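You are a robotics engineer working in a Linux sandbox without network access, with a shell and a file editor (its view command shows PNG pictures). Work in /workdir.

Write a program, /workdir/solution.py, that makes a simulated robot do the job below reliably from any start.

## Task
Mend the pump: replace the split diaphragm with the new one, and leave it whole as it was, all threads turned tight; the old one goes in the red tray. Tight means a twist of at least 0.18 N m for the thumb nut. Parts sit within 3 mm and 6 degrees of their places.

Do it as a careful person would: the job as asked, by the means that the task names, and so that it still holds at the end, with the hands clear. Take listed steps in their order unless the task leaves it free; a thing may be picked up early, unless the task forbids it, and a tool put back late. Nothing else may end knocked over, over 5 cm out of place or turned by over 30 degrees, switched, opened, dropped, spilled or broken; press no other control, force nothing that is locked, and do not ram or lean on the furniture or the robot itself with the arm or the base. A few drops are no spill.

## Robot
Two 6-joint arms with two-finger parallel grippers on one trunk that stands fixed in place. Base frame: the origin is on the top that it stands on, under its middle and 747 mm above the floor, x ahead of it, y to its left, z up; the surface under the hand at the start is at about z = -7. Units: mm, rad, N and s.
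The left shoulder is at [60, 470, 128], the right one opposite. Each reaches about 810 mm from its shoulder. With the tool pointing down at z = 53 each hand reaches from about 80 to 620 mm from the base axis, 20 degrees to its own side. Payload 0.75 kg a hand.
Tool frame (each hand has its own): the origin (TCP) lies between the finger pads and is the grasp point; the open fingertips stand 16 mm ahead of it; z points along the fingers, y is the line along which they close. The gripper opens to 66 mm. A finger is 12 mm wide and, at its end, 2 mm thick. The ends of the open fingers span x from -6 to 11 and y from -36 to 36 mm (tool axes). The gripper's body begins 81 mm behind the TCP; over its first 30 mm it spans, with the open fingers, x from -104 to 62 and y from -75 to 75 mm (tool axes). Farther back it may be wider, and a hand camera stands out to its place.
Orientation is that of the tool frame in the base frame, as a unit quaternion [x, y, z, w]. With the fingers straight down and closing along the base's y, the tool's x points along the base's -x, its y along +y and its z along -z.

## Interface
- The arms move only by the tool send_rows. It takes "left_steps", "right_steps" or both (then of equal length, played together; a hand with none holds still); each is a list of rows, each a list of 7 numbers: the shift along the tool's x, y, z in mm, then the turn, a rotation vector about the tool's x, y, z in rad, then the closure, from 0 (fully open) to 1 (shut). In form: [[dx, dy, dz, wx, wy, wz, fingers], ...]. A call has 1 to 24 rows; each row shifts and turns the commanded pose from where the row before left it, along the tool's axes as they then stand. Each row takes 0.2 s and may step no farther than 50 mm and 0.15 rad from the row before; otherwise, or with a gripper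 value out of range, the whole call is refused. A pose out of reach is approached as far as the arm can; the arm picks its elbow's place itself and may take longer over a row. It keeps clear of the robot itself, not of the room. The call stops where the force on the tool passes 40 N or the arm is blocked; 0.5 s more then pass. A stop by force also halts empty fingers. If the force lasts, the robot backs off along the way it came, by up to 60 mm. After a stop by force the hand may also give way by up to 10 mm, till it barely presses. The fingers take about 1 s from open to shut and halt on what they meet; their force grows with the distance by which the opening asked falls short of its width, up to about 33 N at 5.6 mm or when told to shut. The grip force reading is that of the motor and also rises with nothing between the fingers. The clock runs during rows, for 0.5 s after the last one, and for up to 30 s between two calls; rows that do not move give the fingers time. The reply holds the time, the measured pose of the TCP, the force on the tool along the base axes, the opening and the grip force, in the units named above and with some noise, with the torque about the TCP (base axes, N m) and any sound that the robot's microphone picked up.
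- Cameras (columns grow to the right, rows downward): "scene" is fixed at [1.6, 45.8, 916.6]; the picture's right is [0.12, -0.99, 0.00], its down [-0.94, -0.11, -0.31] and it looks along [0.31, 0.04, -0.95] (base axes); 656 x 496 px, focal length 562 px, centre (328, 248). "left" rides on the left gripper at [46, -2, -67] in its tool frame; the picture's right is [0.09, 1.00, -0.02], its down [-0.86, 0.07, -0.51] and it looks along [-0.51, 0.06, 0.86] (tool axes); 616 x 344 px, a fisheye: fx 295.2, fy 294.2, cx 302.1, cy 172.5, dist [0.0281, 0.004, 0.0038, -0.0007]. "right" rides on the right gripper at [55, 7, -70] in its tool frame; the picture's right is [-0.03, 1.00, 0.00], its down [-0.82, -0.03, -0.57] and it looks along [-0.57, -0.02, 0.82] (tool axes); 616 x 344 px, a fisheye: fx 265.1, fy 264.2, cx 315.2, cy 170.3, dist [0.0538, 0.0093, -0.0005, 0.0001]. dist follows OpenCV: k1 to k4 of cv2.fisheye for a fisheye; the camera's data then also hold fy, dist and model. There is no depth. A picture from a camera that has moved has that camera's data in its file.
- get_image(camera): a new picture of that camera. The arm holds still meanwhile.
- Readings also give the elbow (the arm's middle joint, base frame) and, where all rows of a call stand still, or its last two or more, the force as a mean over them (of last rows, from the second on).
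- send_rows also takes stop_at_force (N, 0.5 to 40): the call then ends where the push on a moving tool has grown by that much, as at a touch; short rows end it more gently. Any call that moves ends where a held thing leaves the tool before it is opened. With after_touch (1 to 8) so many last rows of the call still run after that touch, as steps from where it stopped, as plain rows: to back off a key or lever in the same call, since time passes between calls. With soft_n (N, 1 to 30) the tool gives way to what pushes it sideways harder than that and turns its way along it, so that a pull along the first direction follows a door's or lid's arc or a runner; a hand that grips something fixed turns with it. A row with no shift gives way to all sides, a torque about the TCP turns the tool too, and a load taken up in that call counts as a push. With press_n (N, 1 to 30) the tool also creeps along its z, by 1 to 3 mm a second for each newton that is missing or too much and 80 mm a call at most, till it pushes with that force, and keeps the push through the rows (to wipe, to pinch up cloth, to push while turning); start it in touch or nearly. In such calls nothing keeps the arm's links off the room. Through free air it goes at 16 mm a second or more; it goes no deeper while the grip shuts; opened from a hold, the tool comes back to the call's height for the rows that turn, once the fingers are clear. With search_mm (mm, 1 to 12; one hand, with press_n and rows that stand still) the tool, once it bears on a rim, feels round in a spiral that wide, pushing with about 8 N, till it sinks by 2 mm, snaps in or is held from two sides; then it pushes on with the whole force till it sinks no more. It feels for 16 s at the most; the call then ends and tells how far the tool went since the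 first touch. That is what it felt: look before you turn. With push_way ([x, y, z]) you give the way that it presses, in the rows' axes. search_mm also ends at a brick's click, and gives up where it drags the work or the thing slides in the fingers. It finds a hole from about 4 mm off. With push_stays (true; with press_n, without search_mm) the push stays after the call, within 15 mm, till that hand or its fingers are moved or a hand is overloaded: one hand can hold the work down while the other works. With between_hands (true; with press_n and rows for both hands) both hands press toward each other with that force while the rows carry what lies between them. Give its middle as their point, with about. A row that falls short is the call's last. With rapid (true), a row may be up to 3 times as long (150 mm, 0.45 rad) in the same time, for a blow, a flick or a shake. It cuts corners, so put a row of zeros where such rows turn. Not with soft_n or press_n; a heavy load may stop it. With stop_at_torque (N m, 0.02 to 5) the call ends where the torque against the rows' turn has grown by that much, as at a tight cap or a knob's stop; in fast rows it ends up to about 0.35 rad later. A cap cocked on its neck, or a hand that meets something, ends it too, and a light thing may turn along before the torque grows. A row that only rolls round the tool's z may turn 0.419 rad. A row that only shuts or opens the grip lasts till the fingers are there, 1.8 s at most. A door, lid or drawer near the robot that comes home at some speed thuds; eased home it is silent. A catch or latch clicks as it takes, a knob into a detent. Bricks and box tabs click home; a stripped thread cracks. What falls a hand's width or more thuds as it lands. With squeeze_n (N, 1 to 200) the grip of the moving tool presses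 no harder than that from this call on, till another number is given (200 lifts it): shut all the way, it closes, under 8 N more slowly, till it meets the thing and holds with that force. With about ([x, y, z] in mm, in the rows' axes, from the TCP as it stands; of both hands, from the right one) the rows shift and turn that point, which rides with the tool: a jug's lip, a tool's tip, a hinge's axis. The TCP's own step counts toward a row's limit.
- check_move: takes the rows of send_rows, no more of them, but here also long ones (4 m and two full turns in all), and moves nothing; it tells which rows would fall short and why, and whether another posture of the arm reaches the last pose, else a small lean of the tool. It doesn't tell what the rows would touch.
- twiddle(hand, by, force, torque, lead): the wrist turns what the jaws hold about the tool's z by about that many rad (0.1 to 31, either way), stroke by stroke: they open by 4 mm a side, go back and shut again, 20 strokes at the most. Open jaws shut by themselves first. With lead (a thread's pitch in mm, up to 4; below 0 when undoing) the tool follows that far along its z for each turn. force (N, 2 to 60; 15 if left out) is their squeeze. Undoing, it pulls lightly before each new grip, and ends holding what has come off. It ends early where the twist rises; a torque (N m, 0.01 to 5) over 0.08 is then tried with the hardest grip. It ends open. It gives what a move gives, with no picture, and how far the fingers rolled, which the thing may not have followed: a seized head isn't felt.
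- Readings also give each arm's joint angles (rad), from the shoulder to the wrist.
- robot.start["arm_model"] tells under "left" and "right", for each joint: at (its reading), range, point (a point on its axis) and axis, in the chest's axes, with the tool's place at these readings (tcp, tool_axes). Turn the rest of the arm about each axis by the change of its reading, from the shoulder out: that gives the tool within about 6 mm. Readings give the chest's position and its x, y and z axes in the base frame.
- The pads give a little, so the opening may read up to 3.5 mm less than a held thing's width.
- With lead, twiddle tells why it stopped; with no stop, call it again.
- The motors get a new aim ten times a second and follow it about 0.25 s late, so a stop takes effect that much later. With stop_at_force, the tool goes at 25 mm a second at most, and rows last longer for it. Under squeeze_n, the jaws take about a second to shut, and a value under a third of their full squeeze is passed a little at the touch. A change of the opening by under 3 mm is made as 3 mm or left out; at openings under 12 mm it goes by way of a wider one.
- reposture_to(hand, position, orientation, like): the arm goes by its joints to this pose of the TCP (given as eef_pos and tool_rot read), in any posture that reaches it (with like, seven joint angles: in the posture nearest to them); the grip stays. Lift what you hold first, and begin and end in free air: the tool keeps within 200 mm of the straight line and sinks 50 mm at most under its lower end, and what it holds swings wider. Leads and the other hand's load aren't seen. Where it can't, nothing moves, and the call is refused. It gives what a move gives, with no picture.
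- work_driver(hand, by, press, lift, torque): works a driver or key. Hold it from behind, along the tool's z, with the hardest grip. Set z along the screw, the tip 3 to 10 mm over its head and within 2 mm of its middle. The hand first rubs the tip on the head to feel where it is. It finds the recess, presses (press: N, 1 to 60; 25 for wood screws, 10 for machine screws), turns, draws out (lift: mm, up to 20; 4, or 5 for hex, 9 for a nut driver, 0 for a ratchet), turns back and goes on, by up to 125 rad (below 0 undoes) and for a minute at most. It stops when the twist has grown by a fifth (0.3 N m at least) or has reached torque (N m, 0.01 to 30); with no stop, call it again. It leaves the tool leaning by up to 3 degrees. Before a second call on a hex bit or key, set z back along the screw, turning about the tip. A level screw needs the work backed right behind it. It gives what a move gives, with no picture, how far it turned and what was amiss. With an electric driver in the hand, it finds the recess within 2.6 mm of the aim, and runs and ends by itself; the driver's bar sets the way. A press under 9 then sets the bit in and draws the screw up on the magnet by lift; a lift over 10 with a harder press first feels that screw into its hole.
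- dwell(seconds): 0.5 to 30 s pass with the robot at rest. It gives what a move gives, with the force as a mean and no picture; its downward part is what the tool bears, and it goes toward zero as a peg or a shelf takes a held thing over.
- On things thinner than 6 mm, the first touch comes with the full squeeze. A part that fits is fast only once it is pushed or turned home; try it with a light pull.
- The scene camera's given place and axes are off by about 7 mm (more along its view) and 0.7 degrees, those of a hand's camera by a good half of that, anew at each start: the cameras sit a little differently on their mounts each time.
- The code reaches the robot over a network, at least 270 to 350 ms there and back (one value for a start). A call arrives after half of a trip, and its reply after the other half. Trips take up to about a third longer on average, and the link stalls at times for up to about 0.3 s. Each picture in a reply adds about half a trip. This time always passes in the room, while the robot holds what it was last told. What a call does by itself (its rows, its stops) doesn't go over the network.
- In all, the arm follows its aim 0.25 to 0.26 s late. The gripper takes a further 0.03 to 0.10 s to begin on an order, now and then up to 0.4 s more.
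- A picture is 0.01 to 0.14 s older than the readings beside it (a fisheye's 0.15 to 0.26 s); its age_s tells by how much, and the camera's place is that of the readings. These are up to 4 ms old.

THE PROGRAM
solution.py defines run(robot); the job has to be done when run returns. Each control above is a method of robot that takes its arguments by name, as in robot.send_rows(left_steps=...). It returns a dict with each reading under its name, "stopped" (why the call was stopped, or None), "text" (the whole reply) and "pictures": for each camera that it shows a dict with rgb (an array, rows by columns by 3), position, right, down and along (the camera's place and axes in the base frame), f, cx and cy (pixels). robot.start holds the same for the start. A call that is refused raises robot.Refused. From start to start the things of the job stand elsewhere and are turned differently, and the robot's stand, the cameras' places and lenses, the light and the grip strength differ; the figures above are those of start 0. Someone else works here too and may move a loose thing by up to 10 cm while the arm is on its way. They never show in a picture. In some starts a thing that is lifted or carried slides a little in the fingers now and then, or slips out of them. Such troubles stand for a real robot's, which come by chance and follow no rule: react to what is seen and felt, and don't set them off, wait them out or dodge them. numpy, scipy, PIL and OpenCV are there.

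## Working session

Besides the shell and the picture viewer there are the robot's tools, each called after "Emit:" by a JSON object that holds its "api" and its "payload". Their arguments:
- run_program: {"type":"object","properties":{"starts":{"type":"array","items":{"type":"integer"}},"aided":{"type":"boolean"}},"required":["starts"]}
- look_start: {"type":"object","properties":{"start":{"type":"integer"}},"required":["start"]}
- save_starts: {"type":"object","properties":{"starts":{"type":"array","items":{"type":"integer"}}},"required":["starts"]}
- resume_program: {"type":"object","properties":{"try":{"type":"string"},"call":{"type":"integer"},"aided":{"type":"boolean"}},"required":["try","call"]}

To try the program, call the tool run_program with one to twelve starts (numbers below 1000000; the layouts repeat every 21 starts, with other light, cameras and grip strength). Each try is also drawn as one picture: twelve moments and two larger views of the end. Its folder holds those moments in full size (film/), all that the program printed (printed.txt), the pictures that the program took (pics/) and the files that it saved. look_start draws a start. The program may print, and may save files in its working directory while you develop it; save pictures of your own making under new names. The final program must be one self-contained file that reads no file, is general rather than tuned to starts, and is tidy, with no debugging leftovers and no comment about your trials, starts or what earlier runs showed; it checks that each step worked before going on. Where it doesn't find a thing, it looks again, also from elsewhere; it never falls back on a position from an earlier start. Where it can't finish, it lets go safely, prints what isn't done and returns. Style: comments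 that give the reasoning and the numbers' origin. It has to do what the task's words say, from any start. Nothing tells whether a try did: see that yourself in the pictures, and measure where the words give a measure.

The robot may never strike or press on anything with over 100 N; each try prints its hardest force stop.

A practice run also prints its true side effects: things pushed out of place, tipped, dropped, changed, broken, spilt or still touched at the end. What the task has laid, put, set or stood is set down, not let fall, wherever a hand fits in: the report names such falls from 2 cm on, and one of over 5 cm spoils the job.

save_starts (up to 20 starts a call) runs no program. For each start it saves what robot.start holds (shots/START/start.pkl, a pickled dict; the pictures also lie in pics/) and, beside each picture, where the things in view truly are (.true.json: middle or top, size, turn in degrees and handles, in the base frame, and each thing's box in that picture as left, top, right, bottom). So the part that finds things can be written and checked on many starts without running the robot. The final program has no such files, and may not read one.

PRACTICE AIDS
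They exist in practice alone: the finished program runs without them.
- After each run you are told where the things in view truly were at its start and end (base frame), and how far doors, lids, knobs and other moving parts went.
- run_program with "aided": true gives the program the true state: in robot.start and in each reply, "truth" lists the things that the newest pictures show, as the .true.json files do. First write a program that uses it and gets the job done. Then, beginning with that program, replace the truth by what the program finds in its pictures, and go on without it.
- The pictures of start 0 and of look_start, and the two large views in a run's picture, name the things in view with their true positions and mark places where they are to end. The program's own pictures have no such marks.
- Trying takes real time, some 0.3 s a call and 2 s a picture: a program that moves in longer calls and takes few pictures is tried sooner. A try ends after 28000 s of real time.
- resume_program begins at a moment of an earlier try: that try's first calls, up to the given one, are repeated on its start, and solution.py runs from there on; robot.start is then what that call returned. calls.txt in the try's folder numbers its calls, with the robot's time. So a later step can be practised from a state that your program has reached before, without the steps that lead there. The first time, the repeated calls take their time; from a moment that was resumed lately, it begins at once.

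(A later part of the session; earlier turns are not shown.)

```bash
cd /workdir && ls && wc -l src/* && cat dev/dry.py
```

```text
bak
dev
pics
runs
shots
solution.py
src
src_old
start0
view
     8 src/00_head.py
   110 src/10_geom.py
   233 src/20_shape.py
    79 src/30_parts.py
   323 src/40_world.py
    90 src/45_search.py
   315 src/50_arm.py
   282 src/60_hand.py
   634 src/70_job.py
  2074 total
# kinematic dry run: perfect arm, perfect vision
from lib2 import *
import lib2
class R:
    class Refused(Exception): pass
def setup(k,shift=None):
    d=sorted(glob.glob(f'/workdir/runs/03[12]_start{k}'))[-1]; L=load(d+'/log.pkl'); r=R(); r.start=L[0][2]
    for x in (r.start,L[-1][2]):
        for p in x['pictures'].values(): p['rgb']=cv2.imdecode(p['rgb'],1)
    job=Job(r); job.look_inside=lambda:0
    def ov():
        p=Picture(L[-1][2],'scene'); p.joints={k:np.array(L[-1][2][k+'_joint angles'] if k+'_joint angles' in L[-1][2] else L[-2][2][k+'_joint angles'])[JOINTS] for k in ('left','right')}; return p
    job.overview=ov
    T={t['name']:t for x in L for t in x[2].get('truth') or [] if 'centre' in t}
    if 'pump cover' in T: job.world.x[job.world.where['size']]=T['pump cover']['size'][0]/160
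    return job
STAT={'rows':0,'pics':0}
def setq(a,q): a.q=a.aim=np.array(q); a.read=a.chain(a.q)[0]
def play(a,path,learn=0): STAT['rows']+=len(path)+6; setq(a,path[-1])
def look(a):
    STAT['pics']+=1
def opn(a,width=WIDEST):
    a.closure=1-width/WIDEST; a.width=width
def pinch(a,name): a.closure=1; a.width=PARTS[name].across*a.world.size
def roll(a,angle,speed=0,**o):
    setq(a,a.q+angle*a.rolling); a.twist=.4*(speed==.05); STAT['n']=STAT.get('n',0)+abs(angle)*bool(o); st=STAT['n']>35
    assert abs(a.q[5])<a.limits[5,1],'roll limit'
    if st: STAT['n']=0
    return {'stopped':st}
def press(a,f): a.pressing=f>0; a.heard+='snap'*(f>17)
for n,f in dict(play=play,look=look,open=opn,pinch=pinch,roll=roll,press=press,touch_down=lambda a,m:True).items(): setattr(Hand,n,f)
World.see=lambda *a:1.0; World.see_fingers=lambda *a:True; World.recognise=lambda *a,**k:True
_find=Job.find
Job.find=lambda s,n,**k:_find(s,n,**k) if n in('pump','tray','cover') else s.world.lost.discard(n)
def go(k,seed=0):
    job=setup(k); t=time.time(); out=[]; STAT.update(rows=0,pics=0)
    def lg(kind,*a):
        if kind=='team' and sys._getframe(2).f_code.co_name=='hold_for': out.append(f"{a[0][:1]}:{a[1][0]}{a[3]:.0f}"+(f"/{a[4]:.1f}" if a[4] else f"@{a[7][0]:.0f}")+f"^{a[6]}"[:4].replace('0.',''))
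        if kind=='move pump': out.append(f'MOVE{a[0].round()}{a[1]:.0f}')
    lib2.log=lg
    for i,(title,step) in enumerate(job.steps()):
        try: step()
        except Failed as e:
            import traceback; out.append(f"FAIL {title}: {e} "+'<'.join(f.name for f in traceback.extract_tb(e.__traceback__)[:0:-1])); break
        if i==0:
            if seed:
                g=np.random.default_rng(seed*100+k); w=job.world; P=w.pose('pump')
                while 1:
                    a=g.uniform(0,6.3); w.lay('pump',at(*g.uniform(40,100)*np.array([np.cos(a),np.sin(a)]))@P@at(yaw=g.uniform(-.5,.5)),1)
                    if w.distance(carry(w.pose('pump'),[[x,0,10] for x in range(-60,61,20)]),['tray','leaflet','stand','new diaphragm']).min()>45: break
            P=job.world.pose('pump'); out.append(f"{P[:2,3].round()} {np.degrees(heading(P)):.0f}")
    print(k,*out,STAT['rows']//5,STAT['pics'],'%.0fs'%(time.time()-t),flush=True); return job
if __name__=='__main__':
    for k in eval(sys.argv[1]): go(k,int(sys.argv[2]) if len(sys.argv)>2 else 0)
```

```bash
cd /workdir && cat src/00_head.py src/10_geom.py src/20_shape.py src/30_parts.py
```

```text
from functools import partial
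from typing import NamedTuple

import cv2
import numpy as np
from scipy.spatial.distance import cdist
from scipy.spatial.transform import Rotation

# ---------------------------------------------------------------- poses and cameras

def rot(v):
    return cv2.Rodrigues(np.asarray(v, float))[0]


def rotvec(R):
    return Rotation.from_matrix(R).as_rotvec()


def frame(R, p):
    T = np.eye(4)
    T[:3, :3], T[:3, 3] = R, p
    return T


def at(x=0.0, y=0.0, z=0.0, yaw=0.0):
    return frame(rot([0, 0, yaw]), [x, y, z])


def inv(T):
    return frame(T[:3, :3].T, -T[:3, :3].T @ T[:3, 3])


def carry(T, points):
    """Moves points by a pose; a stack of poses gives a stack of point sets."""
    return np.asarray(points, float) @ T[..., :3, :3].swapaxes(-1, -2) + (T[:3, 3] if T.ndim == 2 else T[:, None, :3, 3])


def from_six(v):
    return frame(rot(v[3:6]), v[:3])


def to_six(T):
    return np.r_[T[:3, 3], rotvec(T[:3, :3])]


def heading(T):
    return np.arctan2(T[1, 0], T[0, 0])


def tilt_of(T):
    return np.arccos(np.clip(T[2, 2], -1, 1))


def wrap(angle, period=2 * np.pi):
    return (angle + period / 2) % period - period / 2


def unit(v):
    return v / (np.linalg.norm(v, axis=-1, keepdims=True) + 1e-12)


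def sample(image, uv):
    """Bilinear lookup at an (n, m, 2) array of pixel places."""
    return cv2.remap(image, np.asarray(uv, np.float32), None, cv2.INTER_LINEAR,
                     borderMode=cv2.BORDER_REPLICATE)


class Picture:
    """One picture with its lens and the camera pose that the robot reports."""

    def __init__(self, reply, name):
        data, self.name = reply["pictures"][name], name
        self.rgb = np.asarray(data["rgb"], np.float32)
        axes = np.array([data["right"], data["down"], data["along"]], float).T
        self.read = frame(Rotation.from_matrix(axes).as_matrix(), data["position"])
        self.focal = np.array([data["f"], data.get("fy", data["f"])])
        self.centre = np.array([data["cx"], data["cy"]]) - 0.5   # pixel middles are at .5
        self.dist = np.array(data["dist"]) if data.get("model") == "fisheye" else None
        self.size = np.array(self.rgb.shape[1::-1])
        self.joints, self._slopes = {}, {}

    def _stretch(self, angle):
        a, k = angle * angle, self.dist
        return 1 + a * (k[0] + a * (k[1] + a * (k[2] + a * k[3])))

    def project(self, X):
        if self.dist is None:
            return X[..., :2] / np.maximum(X[..., 2:], 1.0) * self.focal + self.centre
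        r = np.hypot(X[..., 0], X[..., 1]) + 1e-9
        angle = np.minimum(np.arctan2(r, X[..., 2]), 1.6)
        return X[..., :2] * (angle * self._stretch(angle) / r)[..., None] * self.focal + self.centre

    def rays(self, uv):
        m = (np.asarray(uv, float) - self.centre) / self.focal
        r = np.linalg.norm(m, axis=-1, keepdims=True) + 1e-9
        angle = np.arctan(r)
        if self.dist is not None:
            for _ in range(10):
                angle = r / self._stretch(angle)
        return np.concatenate([m / r * np.sin(angle), np.cos(angle)], -1)

    def inside(self, uv, margin=4):
        ok = np.all((uv > margin) & (uv < self.size - 1 - margin), axis=-1)
        if self.dist is not None:                                # a fisheye's corners are black
            ok &= np.linalg.norm(uv - self.centre, axis=-1) < 300
        return ok

    def slopes(self, blur):
        """Colour gradients along the columns and rows, and the local mean colour."""
        if blur not in self._slopes:
            soft = cv2.GaussianBlur(self.rgb, (0, 0), blur)
            gain = 2.5 * np.hypot(blur, 1.0) / 8    # makes a step's peak slope equal its height
            self._slopes[blur] = (cv2.Sobel(soft, -1, 1, 0, scale=gain),
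                                  cv2.Sobel(soft, -1, 0, 1, scale=gain),
                                  cv2.GaussianBlur(soft, (0, 0), blur + 1.0) + DARK)
        return self._slopes[blur]


# ---------------------------------------------------------------- shapes and their edges

DARK = 18.0       # added to grey levels before ratios are taken, so that grain in black stays small
# Rough colours as the cameras show them; only the direction of a contrast is used.
PAINT = {"table": (165, 160, 148), "cover": (62, 60, 58), "vent": (105, 103, 100),
         "wood": (150, 105, 62), "brass": (170, 128, 42), "hole": (35, 32, 28),
         "cream": (150, 143, 125), "white": (195, 192, 178), "worn": (108, 104, 98), "blue": (48, 85, 125), "red": (150, 45, 42),
         "rubber": (32, 31, 31), "steel": (135, 135, 135), "copper": (150, 80, 42),
         "iron": (72, 70, 70), "black": (12, 12, 12)}
COLOURS = np.array(list(PAINT.values()), float)
# Brightness and two colour differences; the latter count more as shadows leave them alone.
OPPONENT = np.array([[1 / 3, 1 / 3, 1 / 3], [1.2, -1.2, 0], [0.6, 0.6, -1.2]], np.float32)


def box(x0, x1, y0, y1, z0, z1, paint, edges=True):
    return [0, (x0 + x1) / 2, (y0 + y1) / 2, (x1 - x0) / 2, (y1 - y0) / 2, z0, z1,
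            list(PAINT).index(paint), edges]


def disc(x, y, radius, z0, z1, paint, edges=True):
    return [1, x, y, radius, radius, z0, z1, list(PAINT).index(paint), edges]


class Shape:
    """A rigid part made of upright boxes and cylinders."""

    def __init__(self, solids, step=2.0):
        self.solids, self.step = np.array(solids, float), step

    def outline(self, eye):
        """Points on all edges and contours as seen from eye: places, tangents, edge numbers."""
        runs = []

        def line(a, b):
            a, b = np.array(a), np.array(b)
            length = np.linalg.norm(b - a)
            if length > 2:
                n = int(np.clip(length / self.step, 2, 24))
                t = (np.arange(n)[:, None] + 0.7) / (n + 0.4)
                runs.append((a + t * (b - a), np.tile((b - a) / length, (n, 1))))

        for is_round, x, y, hx, hy, z0, z1, _, edges in self.solids:
            if not edges:
                continue
            levels = (z1, z0) if z1 - z0 > 0.5 else (z1,)
            if is_round:
                a = np.linspace(0, 2 * np.pi, 4 * int(np.clip(2 * hx / self.step, 3, 12)), False)
                ring = np.c_[np.cos(a), np.sin(a), 0 * a]
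                for z in levels:
                    for arc in np.split(ring, 4):
                        runs.append(([x, y, z] + hx * arc, arc[:, [1, 0, 2]] * [-1, 1, 0]))
                way = np.arctan2(eye[1] - y, eye[0] - x)
                half = np.arccos(min(1.0, hx / np.hypot(eye[0] - x, eye[1] - y)))
                corners = [(x + hx * np.cos(b), y + hx * np.sin(b))
                           for b in (way - half, way + half) if half > 0.3]
            else:
                corners = [(x - hx, y - hy), (x + hx, y - hy), (x + hx, y + hy), (x - hx, y + hy)]
                for z in levels:
                    for i in range(4):
                        line((*corners[i - 1], z), (*corners[i], z))
            for corner in corners:
                line((*corner, z0), (*corner, z1))
        number = np.concatenate([np.full(len(p), i) for i, (p, _) in enumerate(runs)])
        return np.vstack([p for p, _ in runs]), np.vstack([t for _, t in runs]), number

    def points(self):
        return self.outline([0, 999, 0])[0]

    def distance(self, points):
        """How far each point is from the shape; below zero inside it."""
        is_round, x, y, hx, hy, z0, z1, _, _ = self.solids.T
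        dx, dy = abs(points[:, :1] - x), abs(points[:, 1:2] - y)
        out = np.stack([np.where(is_round, np.hypot(dx, dy), dx) - hx, np.where(is_round, -np.inf, dy - hy),
                        np.maximum(z0 - points[:, 2:], points[:, 2:] - z1)])
        return (np.linalg.norm(np.maximum(out, 0), axis=0) + np.minimum(out.max(0), 0)).min(1)

    def cast(self, eye, rays, shrink=0.0):
        """First hit of each ray: how far (in ray lengths), its paint, and the face (0 is level)."""
        is_round, x, y, hx, hy, z0, z1, paint, _ = self.solids.T
        hx, hy = hx - shrink, hy - shrink
        dx, dy, dz = (np.where(abs(rays) < 1e-9, 1e-9, rays).T)[:, :, None]
        ox, oy = eye[0] - x, eye[1] - y

        def slab(low, high, d):
            return np.minimum(low / d, high / d), np.maximum(low / d, high / d)

        x_in, x_out = slab(-hx - ox, hx - ox, dx)
        y_in, y_out = slab(-hy - oy, hy - oy, dy)
        z_in, z_out = slab(z0 + shrink - eye[2], z1 - shrink - eye[2], dz)
        a, b = dx * dx + dy * dy, dx * ox + dy * oy
        square = b * b - a * (ox * ox + oy * oy - hx * hx)
        root = np.sqrt(np.maximum(square, 0))
        side_in = np.where(is_round, np.where(square > 0, (-b - root) / a, np.inf),
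                           np.maximum(x_in, y_in))
        side_out = np.where(is_round, (-b + root) / a, np.minimum(x_out, y_out))
        t = np.maximum(side_in, z_in)
        t[(t > np.minimum(side_out, z_out)) | (t < 0)] = np.inf
        face = np.where(z_in >= side_in, 0, np.where(is_round, 3 + np.arange(len(x)), 1 + (x_in > y_in)))
        first = (np.arange(len(rays)), t.argmin(1))
        return t[first], paint[first[1]].astype(int), face[first]


def trace(scene, rays, shrink=0.0):
    """Casts camera rays at (shape, pose in the camera's frame, size) triples."""
    far, paint, face = np.full(len(rays), np.inf), np.zeros(len(rays), int), np.zeros(len(rays), int)
    for shape, T, size in scene:
        t, p, f = shape.cast(inv(T)[:3, 3] / size, rays @ T[:3, :3] / size, shrink)
        nearer = t < far
        far[nearer], paint[nearer], face[nearer] = t[nearer], p[nearer], f[nearer]
    return far, paint, face


def visible_edges(picture, scene, index, hidden):
    """The edge points of one thing of the scene that should show, with their expected contrast."""
    shape, T, size = scene[index]
    points, tangents, number = shape.outline(inv(T)[:3, 3] / size)
    X = carry(T, points * size)
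    uv = picture.project(X)
    keep = picture.inside(uv) & ~hidden(uv, X)
    keep[keep] = trace(scene, X[keep], 0.02)[0] > 0.9995
    points, number, X, uv = points[keep], number[keep], X[keep], uv[keep]
    along = picture.project(X + 0.1 * tangents[keep] @ T[:3, :3].T) - uv
    normal = unit(along[:, ::-1] * [1, -1])
    (far_a, paint_a, face_a), (far_b, paint_b, face_b) = (
        trace(scene, picture.rays(uv + side * normal)) for side in (-1.3, 1.3))

    def shade(paint, face):                       # the light comes from above
        return np.log(COLOURS[paint] * np.where(face, 0.75, 1.0)[:, None] + DARK) @ OPPONENT.T

    contrast = shade(paint_b, face_b) - shade(paint_a, face_a)
    known = np.linalg.norm(contrast, axis=1) > 0.36
    # An edge that runs toward the camera is too short to measure.
    keep = (((paint_a != paint_b) | (face_a != face_b))
            & (np.linalg.norm(along, axis=1) * np.linalg.norm(X, axis=1) > 0.025 * picture.focal[0]))
    edges = {"point": points, "uv": uv, "normal": normal, "contrast": unit(contrast), "known": known,
             "number": number + 1000 * index, "thing": np.full(len(uv), index)}
    return {key: value[keep] for key, value in edges.items()}


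def edge_strength(picture, edges, uv, blur):
    """How much the places uv (edge points by tries) look like their edges, and the raw slope."""
    du, dv, mean = picture.slopes(blur)
    normal = edges["normal"].astype(np.float32)
    slope = sample(du, uv) * normal[:, None, :1] + sample(dv, uv) * normal[:, None, 1:]
    step = (slope / sample(mean, uv)) @ OPPONENT.T
    whole = np.sqrt(np.einsum("ijk,ijk->ij", step, step)) + 1e-6
    agree = np.maximum(np.einsum("ijk,ik->ij", step, edges["contrast"].astype(np.float32)), 0)
    return np.where(edges["known"][:, None], agree * agree / whole, 0.6 * whole), slope


def find_edges(picture, edges, uv, reach, blur):
    """The likeliest edge within reach pixels across each point: offset, weight, and way to bright."""
    offsets = np.arange(-reach - 1, reach + 2, dtype=np.float32)
    strength, slope = edge_strength(
        picture, edges, uv[:, None] + offsets[None, :, None] * edges["normal"][:, None], blur)
    steep = np.linalg.norm(slope, axis=2)
    peak = (steep[:, 1:-1] >= steep[:, :-2]) & (steep[:, 1:-1] > steep[:, 2:])
    sure = peak * strength[:, 1:-1] ** 2 / (strength[:, 1:-1] ** 2 + 0.13 ** 2)
    rows = np.arange(len(uv))
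    best = (sure * np.exp(-(offsets[1:-1] / reach) ** 2)).argmax(1)
    before, top, after = steep[rows, best], steep[rows, best + 1], steep[rows, best + 2]
    fraction = np.clip(0.5 * (after - before) / np.maximum(2 * top - before - after, 1e-6), -0.5, 0.5)
    weight = sure[rows, best] * (sure[rows, best] > 0.15) * picture.inside(uv)
    return offsets[best + 1] + fraction, weight, np.tanh(slope[rows, best + 1].mean(1) / 60)


def share_found(picture, edges, uv):
    """How many of the edges that should be plain lie at uv. Glare can turn a contrast round, so any counts."""
    found = np.zeros(len(uv), bool)
    for known in (edges["known"], found.copy()):
        offset, weight, _ = find_edges(picture, dict(edges, known=known), uv, 2, 0.8)
        found |= (weight > 0) & (abs(offset) < 1.1)
    return found[edges["known"]].mean()


def align(picture, edges, flow, start=None):
    """Fits edge points to a picture.

    flow (points by 2 by unknowns) tells how the points move in the picture per standard deviation
    of each unknown. Returns the unknowns, their information matrix, and each point's misfit and
    support (0 to 1).
    """
    count, unknowns = len(flow), flow.shape[2]
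    across = np.einsum("ij,ijk->ik", edges["normal"], flow)
    spread = np.sqrt((flow ** 2).sum((1, 2)).mean() / 2)          # pixels of doubt
    # Errors along one edge go together, so a long edge counts like a few points only.
    _, which, members = np.unique(edges["number"], return_inverse=True, return_counts=True)
    trust = np.where(edges["known"], 1.0, 0.4) / (0.5 ** 2 + members[which] * 0.3 ** 2)

    def refine(u, reaches):
        for reach in reaches:
            offset, weight, bright = find_edges(picture, edges, edges["uv"] + flow @ u, reach,
                                                0.8 if reach < 6 else 1.6)
            # One more unknown: bright areas bleed over dark ones by a fraction of a pixel.
            A, target = np.c_[across, 0.3 * bright], across @ u + offset
            misfit = offset
            for _ in range(3):
                support = weight / (1 + (misfit / (0.45 * reach)) ** 2) ** 2
                w = support * trust * min(1.0, (3 / reach) ** 2)
                information = A.T @ (A * w[:, None]) + np.eye(unknowns + 1)
                solution = np.linalg.solve(information, A.T @ (w * target))
                misfit = target - A @ solution
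            u = solution[:-1]
        merit = 2 * (support * trust).sum() - 0.5 * u @ u
        return merit, u, np.linalg.inv(information)[:-1, :-1], misfit, support

    if start is not None:
        return refine(start, (3, 2, 2))[1:]
    guesses = [np.zeros(unknowns)]
    if spread > 1.5:
        # Too unsure to go to the nearest edge: try poses drawn from the doubt, coarse to fine.
        rng = np.random.default_rng(0)
        some = rng.choice(count, min(count, 220), False, trust / trust.sum())
        few = {key: value[some] for key, value in edges.items()}
        tries, width = 1.2 * rng.standard_normal((2500, unknowns)), 0.4
        for blur in (3.2, 1.6, 1.6) if spread > 7 else (1.6, 1.6):
            uv = few["uv"][:, None] + (flow[some] @ tries.T).transpose(0, 2, 1)
            strength = edge_strength(picture, few, uv, blur)[0]
            score = (strength / (strength + 0.3)).mean(0) - 0.0005 * (tries ** 2).sum(1)
            kept = []
            for i in np.argsort(-score)[:200]:
                if all(np.abs(uv[:, i] - uv[:, k]).mean() > 0.7 * blur for k in kept):
                    kept.append(i)
                if len(kept) == 12:
                    break
            best = tries[kept]
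            jitter = width * rng.standard_normal((len(best), 90, unknowns)) * rng.random((1, 90, 1))
            tries, width = np.vstack([best, (best[:, None] + jitter).reshape(-1, unknowns)]), width * 0.6
        guesses += list(best[:5])
    fits = [refine(u, (5, 3, 2) if spread > 1.0 else (3, 2)) for u in guesses]
    return refine(max(fits, key=lambda fit: fit[0])[1], (3, 2, 2))[1:]


# ---------------------------------------------------------------- the things, in mm at size 1
# Measured from hand-camera pictures. The pump's x runs from its nozzle to its coil.

STUD_X, STUD_TOP, DECK, ROOF = 68.0, 72.0, 12.0, 61.0
FEET = np.array([61.0, 22.0])      # how far out they stand
PITCH, THREAD = 1.0, 6.2           # of the studs: rise per turn, and the length that a nut engages
STUDS = {"near nut": -STUD_X, "far nut": STUD_X}

COVER = Shape([box(-80, 80, -28.6, 28.6, 0, 49, "cover"), box(-75.5, 75.5, -29, 29, 5.5, 42.5, "wood")]
              + [disc(x, 0, 3.7, 48.9, 49.05, "black") for x in STUDS.values()]
              + [box(x - 1.25, x + 1.25, -18, 18, 49, 49.4, "vent") for x in range(-36, 37, 8)], 3.0)
NUT = Shape([disc(0, 0, 12.55, 3, 13, "brass"), disc(0, 0, 7.5, 0, 3, "brass"), disc(0, 0, 3.3, 12.9, 13.05, "hole")])
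CHASSIS = Shape([box(37.7, 60.1, -9.3, 9.3, DECK, 48.9, "copper"), box(40, 57.7, -19.85, 19.85, DECK, 46, "iron"),
                 box(-24.9, 6.6, -15.75, 15.75, DECK, 22, "blue"), disc(-9, 0, 11, 22, 27.8, "blue"),
                 disc(-13.5, 0, 3, 27.7, 28, "white"), disc(-4.5, 0, 3, 27.7, 28, "white"),
                 box(-79, 79, -29, 29, 4, DECK, "cream"), box(-92, -79, -3, 3, 5, 11, "blue", False),
                 disc(-45, 0, 6.4, DECK, 34, "cream"), disc(-45, 0, 3.0, 34, 52.4, "steel")]
                + [disc(x, 0, 4.5, DECK, 56.1, "cream") for x in STUDS.values()]
                + [disc(x, 0, 2.7, 56.1, 71, "steel") for x in STUDS.values()], 2.5)
KEEPER = Shape([disc(0, 0, 8, 0, 13.5, "red")])
LEVER = Shape([box(29, 41.9, -7.9, 7.9, 0, 13.7, "cover"), box(-44.5, 29, -7.9, 7.9, 0, 8, "white"),
               disc(0, 0, 3.9, 7.9, 8.05, "hole"), disc(-36, 0, 3.9, 7.9, 8.05, "hole")])
OLD, NEW = (Shape([disc(0, 0, 14.4, 0, 10.4, paint), disc(0, 0, 2.9, 10.4, 22, paint)])
            for paint in ("worn", "rubber"))
TRAY = Shape([box(-55, 55, -45, 45, 0, 4, "red", False)]
             + [box(x - 3, x + 3, -47, 47, 0, 21, "red") for x in (-54, 54)]
             + [box(-57, 57, y - 3, y + 3, 0, 21, "red") for y in (-44, 44)], 4.0)
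# The leaflet is an A3 sheet that leans back at 62 degrees from its foot; here a flight of steps.
LEAFLET = Shape([box(-215, 215, 0.53 * z, 195, 0, z + 30, "cream") for z in range(0, 270, 30)])
# The robot's pole, which leans back, and each arm's base plate and shoulder, in the base frame.
STAND = Shape([disc(0, 0, 52, 0, 60, "iron"), disc(0, 0, 38, 0, 115, "iron")]
              + [disc(15 - 0.3 * z, 0, 32, z, z + 100, "iron") for z in range(100, 600, 100)]
              + [solid for y in (-470, 470) for solid in (box(-150, 165, y - 105, y + 105, 0, 15, "iron"),
                                                          disc(60, y, 80, 0, 170, "iron"))])


class Part(NamedTuple):
    shape: Shape
    seat: tuple                    # where its foot sits in the pump
    entry: float                   # the height of its foot when it meets what it goes over
    across: float                  # its width where it is gripped
    tips: float                    # how far above its foot the fingertips are then
    holes: tuple = (0,)            # where along its x it goes over pins; round parts have one

    @property
    def is_round(self):
        return len(self.holes) == 1


PARTS = {"old diaphragm": Part(OLD, (-9, 0, 22), 28.0, 5.8, 13.0),
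         "new diaphragm": Part(NEW, (-9, 0, 22), 28.0, 5.8, 13.0),      # by the stem: its body squashes
         "lever": Part(LEVER, (-9, 0, 34), 52.4, 15.8, 2.0, (-36, 0)),
         "keeper": Part(KEEPER, (-45, 0, 42), 52.4, 16.0, 6.0),         # well above the lever, which is as wide
         "cover": Part(COVER, (0, 0, DECK), STUD_TOP - 46.2, 58.0, 33.0, (-STUD_X, STUD_X)),
         "pump": Part(CHASSIS, (0, 0, 0), 0.0, 58.0, 4.0, (-STUD_X, STUD_X)),
         **{name: Part(NUT, (x, 0, ROOF), STUD_TOP, 25.0, 3.0) for name, x in STUDS.items()}}
PUSH_FITS = ("keeper", "old diaphragm", "new diaphragm")

# Patches of colour by which each thing is first found.
MARKS = {name: part.shape.solids[[0, 2, 3] if name == "lever" else [0]] for name, part in PARTS.items()}
MARKS.update({"pump": CHASSIS.solids[:3], "tray": [box(-55, 55, -45, 45, 0, 14, "red")],
              "leaflet": [box(x - 40, x + 40, 23, 41, 20, 61, "cover") for x in (-152, 48, 150)]})

# One finger's outline in the tool frame, y counted outward from the gripping face.
FINGER = np.array([(-19.1, 4.83, -31.8), (-1.6, 0, 16.1), (8.3, 0, 16.1), (8.3, 1.8, 16.1),
                   (15.85, 18.4, -21.8)])
FINGER_ROOT = np.array([(23, 23, -30), (23, 90, -30), (-24, 90, -66), (-26, 6, -60)])
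TIP = 16.0
# The hand as balls (x, y, z, radius) in the tool frame, for keeping clear of things.
FINGER_BALLS = np.array([(0.5, 2, 12.5, 3.5), (6, 2, 12.5, 3.5), (-1.5, 4, 4, 4.5), (6.5, 4, 4, 4.5),
                         (-4, 7, -7, 6), (7.5, 7, -7, 6), (-8, 11, -21, 9), (8, 11, -21, 9),
                         (-15, 15, -43, 14), (15, 15, -43, 14)])
BODY_BALLS = np.array([(x, y, -77, 19) for x in (-6, 14) for y in (-62, -38, -13, 13, 38, 62)]
                      + [(-6, 0, -110, 36), (-52, 0, -122, 22), (-73, 0, -115, 30), (-96, 0, -108, 28),
                         (0, 0, -155, 32), (0, 0, -200, 36)])
FOREARM = np.array([(back, 34) for back in range(45, 300, 45)])     # from the wrist back; radius
WRIST = -1 - len(FOREARM)                                           # its place among an arm's balls
```

```bash
cd /workdir && cat src/40_world.py src/45_search.py
```

```text
# ---------------------------------------------------------------- what the robot knows

MOVED = 130.0                      # someone may move a thing by 100 mm; the rest is for doubt


class Failed(Exception):
    """A step can't be done."""


class Thing(NamedTuple):
    shape: Shape
    scaled: bool                   # whether it shares the pump's size
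    parent: str
    anchor: np.ndarray


class World:
    """A Kalman filter over the arms' calibration, the parts' size and every thing's pose.

    A thing's pose is parent * anchor * small unknown step; the parent is the table, the pump or
    a hand. Pictures update it through the edges of the shapes.
    """

    def __init__(self):
        self.x, self.doubt, self.where = np.zeros(0), np.zeros((0, 0)), {}
        self.things, self.arms, self.lost = {}, {}, set()
        self.reset("table", [6.0], -5.0)                 # the top's height, known to about 1 cm
        self.reset("size", [0.05], 1.0)                  # all pump parts share one size
        self.scene_error = np.zeros(2)                   # the shift that sets that camera right

    def remember(self):
        return self.x.copy(), self.doubt.copy(), dict(self.things)

    def recall(self, memory):
        self.x, self.doubt, self.things = (item.copy() for item in memory)

    def reset(self, name, sigma, value=0.0):
        if name not in self.where:
            n = len(sigma)
            self.where[name] = slice(len(self.x), len(self.x) + n)
            self.x, self.doubt = np.pad(self.x, (0, n)), np.pad(self.doubt, (0, n))
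        s = self.where[name]
        self.doubt[s], self.doubt[:, s] = 0, 0
        self.x[s], self.doubt[s, s] = value, np.diag(np.square(sigma))

    def __getitem__(self, name):
        return self.x[self.where[name]]

    @property
    def size(self):
        return self["size"][0]

    @property
    def table(self):
        return self["table"][0]

    def loosen(self, name, shift=0.0, lift=0.0, tilt=0.0, turn=0.0):
        """Admits that a thing may have moved, along and about its own axes."""
        s = self.where[name]
        sigma = np.r_[np.broadcast_to(shift, 2), lift, np.broadcast_to(tilt, 2), turn]
        self.doubt[s, s] += np.diag(sigma ** 2)

    def add(self, name, shape, parent, anchor, scaled=True, **doubt):
        self.things[name] = Thing(shape, scaled, parent, anchor)
        self.put(name, parent, anchor, **doubt)

    def put(self, name, parent, anchor, **doubt):
        self.things[name] = self.things[name]._replace(parent=parent, anchor=anchor)
        self.reset(name, np.zeros(6))
        self.loosen(name, **doubt)

    def hand_to(self, name, parent, **doubt):
        """Leaves a thing where it is, but lets it ride with another parent from now on."""
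        anchor = inv(self.pose(parent)) @ self.pose(name)
        if parent == "pump":
            anchor[:3, 3] /= self.size
        self.put(name, parent, anchor, **doubt)

    def on(self, parent):
        """All that rides with a parent, directly or not."""
        names = [name for name, thing in self.things.items() if thing.parent == parent]
        return names + [rider for name in names for rider in self.on(name)]

    def scale(self, name):
        return self.size if self.things[name].scaled else 1.0

    def pose(self, name):
        if name == "table":
            return frame(np.eye(3), [0, 0, self.table])
        if name in self.arms:
            return self.arms[name].pose
        thing = self.things[name]
        anchor = thing.anchor
        if thing.parent == "pump":
            anchor = frame(anchor[:3, :3], anchor[:3, 3] * self.size)
        return self.pose(thing.parent) @ anchor @ from_six(self[name])

    def photograph(self, robot, camera):
        picture = Picture(robot.get_image(camera=camera), camera)
        picture.joints = {side: arm.q for side, arm in self.arms.items()}
        log("picture", picture)  #DEV
        return picture

    def camera(self, picture):
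        if picture.name == "scene":
            return at(*self.scene_error) @ picture.read
        arm = self.arms[picture.name]
        return arm.corrected(picture.joints[arm.side], picture.read @ inv(arm.stated_mount)) @ arm.mount

    def in_view(self, picture, name):
        return self.things[name].shape, inv(self.camera(picture)) @ self.pose(name), self.scale(name)

    def _fit(self, picture, get_edges, get_transform, need, rounds):
        """One filter update from edges; kept only if the share `need` of them was found."""
        prior, active = self.x, np.flatnonzero(self.doubt.diagonal() > 0)
        root = np.zeros((len(prior), len(active)))
        root[active] = np.linalg.cholesky(self.doubt[np.ix_(active, active)] + 1e-14 * np.eye(len(active)))
        white, share = None, 0.0
        for _ in range(rounds):
            edges, around, T = get_edges(), self.x, get_transform()
            if edges["known"].sum() < 10:
                share = np.nan
                break
            X, points = carry(T, edges["point"]), np.c_[edges["point"], np.ones(len(edges["uv"]))]
            lens = np.stack([picture.project(X + step) - edges["uv"] for step in 0.01 * np.eye(3)], -1) * 100
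            change = np.zeros((3, 4, len(prior)))
            for i in active:
                self.x = around + 1e-5 * (np.arange(len(prior)) == i)
                change[..., i] = (get_transform() - T)[:3] * 1e5
            flow = lens @ np.einsum("ijk,nj->nik", change @ root, points)
            _, strength, modes = np.linalg.svd(flow.reshape(-1, len(active)), full_matrices=False)
            modes = modes[:7][strength[:7] > 1e-3].T     # a pose and a size: seven ways to move
            flow = flow @ modes
            start = None if white is None else modes.T @ white
            if start is not None:
                edges["uv"] = edges["uv"] - flow @ start
            u, left, _, support = align(picture, edges, flow, start)
            white = modes @ u
            self.x = prior + root @ white
            share = share_found(picture, edges, edges["uv"] + flow @ u)
            picture.fits.pop() if start is not None else 0  #DEV
            picture.fits.append(dict(edges, uv=edges["uv"] + flow @ u, sup=support, u=u))  #DEV
            if np.abs(flow @ (u if start is None else u - start)).max() < 2.5:
                break
        if not share >= need:
            self.x = prior
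        else:
            gain = root @ modes
            self.doubt = self.doubt - gain @ (np.eye(len(u)) - left) @ gain.T
        return share

    def see(self, picture, name, need=0.5):
        """Updates what is known from one thing's edges; returns the share of them found."""
        names = list(self.things)

        def edges():
            scene = [self.in_view(picture, other) for other in names]
            return visible_edges(picture, scene, names.index(name), self.hidden_by_arms(picture))

        def transform():
            _, T, size = self.in_view(picture, name)
            return T * [size, size, size, 1]

        plain = 0.75 if name == "old diaphragm" else 1.0     # it is nearly the table's grey
        share = self._fit(picture, edges, transform, need * plain, 3) / plain
        log("see", picture, name, share)  #DEV
        return share

    def see_whole(self, picture, name):
        """As see, but a closed pump is seen by its nuts and then its cover, whose vents look all alike."""
        outside = [part for part in (*STUDS, "cover") if part in self.on(name)]
        shares = np.array([self.see(picture, part, 0.6 if part in STUDS else 0.5) for part in outside or [name]])
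        return 0.0 if np.isnan(shares).all() else np.nanmean(shares)

    def see_fingers(self, picture):
        """Finds the camera's true place on the hand from the outline of the fingers."""
        arm = self.arms[picture.name]
        ends = np.array([(FINGER[k:k + 2] + [0, arm.width / 2, 0]) * [1, side, 1]
                         for side in (-1, 1) for k in (0, 1, 3)])
        ends[:3] = ends[:3, ::-1].copy()                 # so that all normals point outward
        t = np.linspace(0.1, 0.9, 16)[None, :, None]
        points = (ends[:, :1] + t * (ends[:, 1:] - ends[:, :1])).reshape(-1, 3)
        tangents = np.repeat(unit(ends[:, 1] - ends[:, 0]), 16, 0)

        def edges():
            uv, ahead = (picture.project(carry(inv(arm.mount), p)) for p in (points, points + tangents))
            return {"point": points, "uv": uv, "normal": unit((ahead - uv)[:, ::-1] * [1, -1]),
                    "contrast": np.tile([1.0, 0, 0], (len(uv), 1)), "known": np.ones(len(uv), bool),
                    "number": np.arange(len(uv)) // 16}

        share = self._fit(picture, edges, lambda: inv(arm.mount), 0.85, 3)
        log("see", picture, "fingers", share)  #DEV
        return share >= 0.85

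    def hidden_by_arms(self, picture):
        mask = np.zeros(picture.size[::-1], np.uint8)
        if picture.name in self.arms:
            arm = self.arms[picture.name]
            corners = np.vstack([FINGER, FINGER_ROOT]) + [0, arm.width / 2, 0]
            rim = np.vstack([np.linspace(corners[i - 1], c, 8) for i, c in enumerate(corners)])
            for side in (-1, 1):
                uv = picture.project(carry(inv(arm.mount), rim * [1, side, 1]))
                cv2.fillPoly(mask, [np.round(uv).astype(np.int32)], 1)
            mask = cv2.dilate(mask, np.ones((7, 7), np.uint8))
        picture.mask = mask  #DEV
        balls = np.vstack([self.arms[side].balls(q)[0] for side, q in picture.joints.items() if side != picture.name])
        centres = carry(inv(self.camera(picture)), balls[:, :3])

        def hidden(uv, X):
            part = np.clip(X @ centres.T / (X * X).sum(1)[:, None], 0, 1)
            behind_arm = np.linalg.norm(part[..., None] * X[:, None] - centres, axis=2) < balls[:, 3]
            return (sample(mask, uv[None])[0] > 0) | behind_arm.any(1)

        return hidden

    def distance(self, points, names):
        """How far each point is from the nearest of some things."""
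        gaps = np.full(len(points), np.inf)
        for name in names:
            local = carry(inv(self.pose(name)), points) / self.scale(name)
            gaps = np.minimum(gaps, self.things[name].shape.distance(local) * self.scale(name))
        return gaps

    def room(self, balls, ignore=()):
        """The least gap between each set of balls and the table with all that stands on it."""
        flat = balls.reshape(-1, 4)
        gaps = np.minimum(flat[:, 2] - self.table, self.distance(flat[:, :3], set(self.on("table")) - set(ignore)))
        return (gaps - flat[:, 3]).reshape(balls.shape[:2]).min(1)

    def seat(self, name):
        return self.pose("pump") @ at(*np.multiply(PARTS[name].seat, self.size))

    def in_pump(self, name):
        """Where a part's foot is in the pump, at size 1."""
        return (inv(self.pose("pump")) @ self.pose(name))[:3, 3] / self.size

    def raised(self, name):
        """How far a nut stands above the cover."""
        return self.in_pump(name)[2] - ROOF

    def thread(self, name, raised, **doubt):
        self.put(name, "pump", at(STUDS[name], 0, ROOF + np.clip(raised, 0, THREAD)), **doubt)

    def candidates(self, picture, name, centre, radius):
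        """Where its colours suggest that a thing lies on the table."""
        riders, turns = self.on(name), np.radians(np.arange(-180, 180, 4))
        marks = [] if "cover" in riders else list(MARKS[name])
        for rider in riders:
            if "cover" not in riders or rider in ("cover", *STUDS):
                x, _, z = PARTS[rider].seat
                marks.append(MARKS[rider][0] + [0, x, 0, 0, 0, z, z, 0, 0])
        if name == "leaflet":                            # it faces the robot
            turns = turns[abs(turns) < 0.7]
        elif name == "tray" or "cover" in [name] + riders:   # these look the same either way round
            turns = turns[abs(turns) < np.pi / 2]
        elif PARTS[name].is_round:
            turns = np.zeros(1)
        # The tray is all one colour and scores 0.7 or more, where an orange cloth stays under 0.4.
        return Plan(self, picture, [name] + riders).search(
            marks, heading(self.pose(name)) + turns, centre, radius, 0.5 if name == "tray" else 0.2)

    def lay(self, name, T, shift):
        """Takes a thing to lie on the table at T, give or take shift."""
        spare = name == "new diaphragm"                  # it may lie on its board, which is 8 mm thick
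        turn = 0 if name in PARTS and PARTS[name].is_round else min(0.07, 0.02 * shift)
        self.put(name, "table", at(*T[:2, 3], 3 * spare, heading(T)), shift=shift, turn=turn,
                 lift=5 if spare else 0.5 * (name != "pump"))

    def recognise(self, picture, name, near=None, shift=4.0, enough=0.7):
        """Finds a thing that lies on the table: where it was, close by, or where it has been put."""
        before, was = self.remember(), self.pose(name)
        centre = (was if near is None else near)[:2, 3]
        if name == "tray":                               # its colour places it well enough
            T = next(self.candidates(picture, name, centre, MOVED), None)
            if T is not None:
                self.lay(name, T, shift)
            return T is not None or Plan(self, picture, [name]).filled(MARKS[name][0], was) > 0.8

        def guesses():
            yield from (None, was)
            yield from self.candidates(picture, name, centre, MOVED)

        best, kept = 0.5, before
        for rank, guess in enumerate(guesses()):
            if guess is not None:
                self.lay(name, guess, shift)
            share = self.see_whole(picture, name) - 0.04 * min(rank, 2)
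            if share > best:
                best, kept = share, self.remember()
            self.recall(before)
            if best > enough:
                break
        self.recall(kept)
        return kept is not before

    def resting(self, name, R):
        """A part's pose when it is turned by R and its lowest point is at height 0."""
        return frame(R, [0, 0, -(PARTS[name].shape.points() @ R[2]).min() * self.size])

    def examine(self, pictures, name, place):
        """Tells how a small part lies: on its foot, askew on an edge, on its side or on its head."""
        before, is_round, mark = self.remember(), PARTS[name].is_round, MARKS[name][0]
        place = next(self.candidates(pictures[0], name, place[:2, 3], 20), place)
        pivot = self.size * np.array([mark[1], 0, mark[6] / 2])      # the middle of the patch that was found
        best, kept = 0.65, before
        for tilt in (0, 0.6, np.pi / 2, 2.3, np.pi) if is_round else (0, np.pi / 2, -np.pi / 2, np.pi):
            for yaw in [0] if is_round and tilt % np.pi == 0 else np.arange(10) * np.pi / 5:
                T = self.resting(name, rot([0, 0, heading(place) + yaw]) @ rot([tilt, 0, 0]))
                T[:2, 3] = (carry(place, pivot) - carry(T, pivot))[:2]
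                self.put(name, "table", T, shift=4, lift=4, tilt=0.2 * (tilt % np.pi > 0), turn=0.2 * (not is_round))
                share = self.see(pictures[0], name)
                if share > 0.5:
                    share = np.mean([share] + [np.nan_to_num(self.see(other, name), nan=0.4) for other in pictures[1:]])
                    share -= 0.06 * abs(tilt) ** 0.5         # on its foot is likeliest
                if share > best:
                    best, kept = share, self.remember()
                self.recall(before)
            log("examine", name, tilt, best)  #DEV
            if best > 0.9:
                break
        self.recall(kept)
        return kept is not before


# ---------------------------------------------------------------- finding things by their colours

CELL = 2.0                                                  # mm, of maps of the table


def grid(low, high):
    return np.stack(np.meshgrid(*(np.arange(a, b, CELL) for a, b in zip(low, high)), indexing="ij"), -1)


GROUND = grid((-40, -420), (620, 660))                      # all that the hands can reach


def tint_of(rgb):
    """Brightness and colour relative to the table's."""
    return np.log((rgb + DARK) / (np.array(PAINT["table"]) + DARK)) @ OPPONENT.T


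class Plan:
    """A picture laid out as a map of the table, less what the arms and known things hide."""

    def __init__(self, world, picture, ignore=()):
        self.world, self.picture, self.view = world, picture, inv(world.camera(picture))
        uv = np.stack(np.meshgrid(*(np.arange(1.5, n, 4) for n in picture.size)), -1)
        pixels = uv.reshape(-1, 2)
        rays = picture.rays(pixels)
        depth = trace([world.in_view(picture, name) for name in world.things if name not in ignore], rays)[0]
        depth = np.minimum(depth, 3000) * (picture.inside(pixels) & ~world.hidden_by_arms(picture)(pixels, 2000 * rays))
        self.depth = cv2.resize(depth.reshape(uv.shape[:2]).astype(np.float32), tuple(picture.size),
                                interpolation=cv2.INTER_NEAREST)
        # Most of the ground between the arms is bare table, which gives the light's colour.
        colours, seen = self.flat(picture.rgb, GROUND)
        seen &= (GROUND[..., 0] < 450) & (abs(GROUND[..., 1] - 80) < 420)
        colours = colours[seen] if seen.any() else picture.rgb.reshape(-1, 3)
        table = np.median(colours[colours.sum(1) >= np.percentile(colours.sum(1), 25)], 0) + 1
        self.tint = tint_of(cv2.GaussianBlur(picture.rgb, (0, 0), 0.8) * PAINT["table"] / table).astype(np.float32)

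    def flat(self, image, places, height=0.0):
        """An image's values at places so high over the table, and whether the camera sees them."""
        X = carry(self.view, np.dstack([places, np.full(places.shape[:2], self.world.table + height)]))
        uv = np.clip(self.picture.project(X), -9, 999)
        return sample(image, uv), sample(self.depth, uv) > np.linalg.norm(X, axis=2) + 12

    def evidence(self, mark, places):
        """Two maps: how much each place looks like a mark's paint, and how little like its surroundings."""
        tint, seen = self.flat(self.tint, places, mark[6])
        wanted = tint_of(COLOURS[int(mark[7])])
        weights = np.array([0.5 if np.hypot(*wanted[1:]) > 0.3 else 1.0, 1, 1])   # a colour outlasts glare
        along = np.maximum(tint * weights @ unit(wanted * weights), 0)
        purity = along / (np.linalg.norm(tint * weights, axis=2) + 1e-6)
        like = np.minimum(along / np.linalg.norm(wanted * weights) / 0.8, 1) * purity ** 4
        gaudy = np.clip(np.linalg.norm(tint[..., 1:], axis=2) - 0.6, 0, 0.5)       # dark folds of a cloth
        return like * seen, np.where(seen, np.maximum(like, gaudy), 0.5), seen

    def filled(self, mark, T):
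        """How much of what shows of a mark at T has the mark's paint."""
        inside = grid(-0.8 * np.array(mark[3:5]), 0.8 * np.array(mark[3:5]))
        like, _, seen = self.evidence(mark, inside @ T[:2, :2].T + T[:2, 3])
        return (like > 0.5).sum() / max(seen.sum(), 0.15 * seen.size)

    def search(self, marks, headings, centre, radius, least):
        """The likeliest poses for a thing: each mark's paint inside it, and none in a ring round it."""
        cells = int(max(np.hypot(abs(m[1]) + m[3], abs(m[2]) + m[4]) + 45 for m in marks) / CELL)
        places = grid(*np.clip([np.add(centre, way * (radius + CELL * cells)) for way in (-1, 1)],
                               GROUND[0, 0], GROUND[-1, -1]))
        around = CELL * np.mgrid[-cells:cells + 1, -cells:cells + 1, :1].reshape(3, -1).T
        scores = np.zeros((len(headings),) + places.shape[:2], np.float32)
        for mark in marks:
            like, unlike, _ = np.float32(self.evidence(mark, places))
            side = 3 + 0.5 * (mark[6] - mark[5])             # seen at a slant, its side shows too
            for score, yaw in zip(scores, headings):
                out = Shape([[*mark[:5], -999, 999, 0, 0]]).distance(carry(at(yaw=-yaw), around))
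                for image, area in ((like, out < 0), (-unlike, (out > side) & (out < side + 6))):
                    score += cv2.filter2D(image, -1, area.reshape(2 * cells + 1, -1) / area.sum()) / len(marks)
        # At the map's rim any dark patch that it cuts off looks like a small thing.
        best = np.pad(scores.max(0)[12:-12, 12:-12], 12) * (np.linalg.norm(places - centre, axis=2) < radius)
        for _ in range(3):
            cell = np.unravel_index(best.argmax(), best.shape)
            if best[cell] < least:
                return
            yaw = headings[scores[:, cell[0], cell[1]].argmax()]
            log("search", best[cell], places[cell], np.degrees(yaw))  #DEV
            yield at(*places[cell], 0, yaw)
            best[np.linalg.norm(places - places[cell], axis=2) < 25] = 0

    def cluttered(self):
        """Where the ground is seen not to be bare table, and where it is seen at all."""
        tint, seen = self.flat(self.tint, GROUND)
        return seen & ((np.linalg.norm(tint[..., 1:], axis=2) > 0.22) | (tint[..., 0] < -0.7)), seen
```

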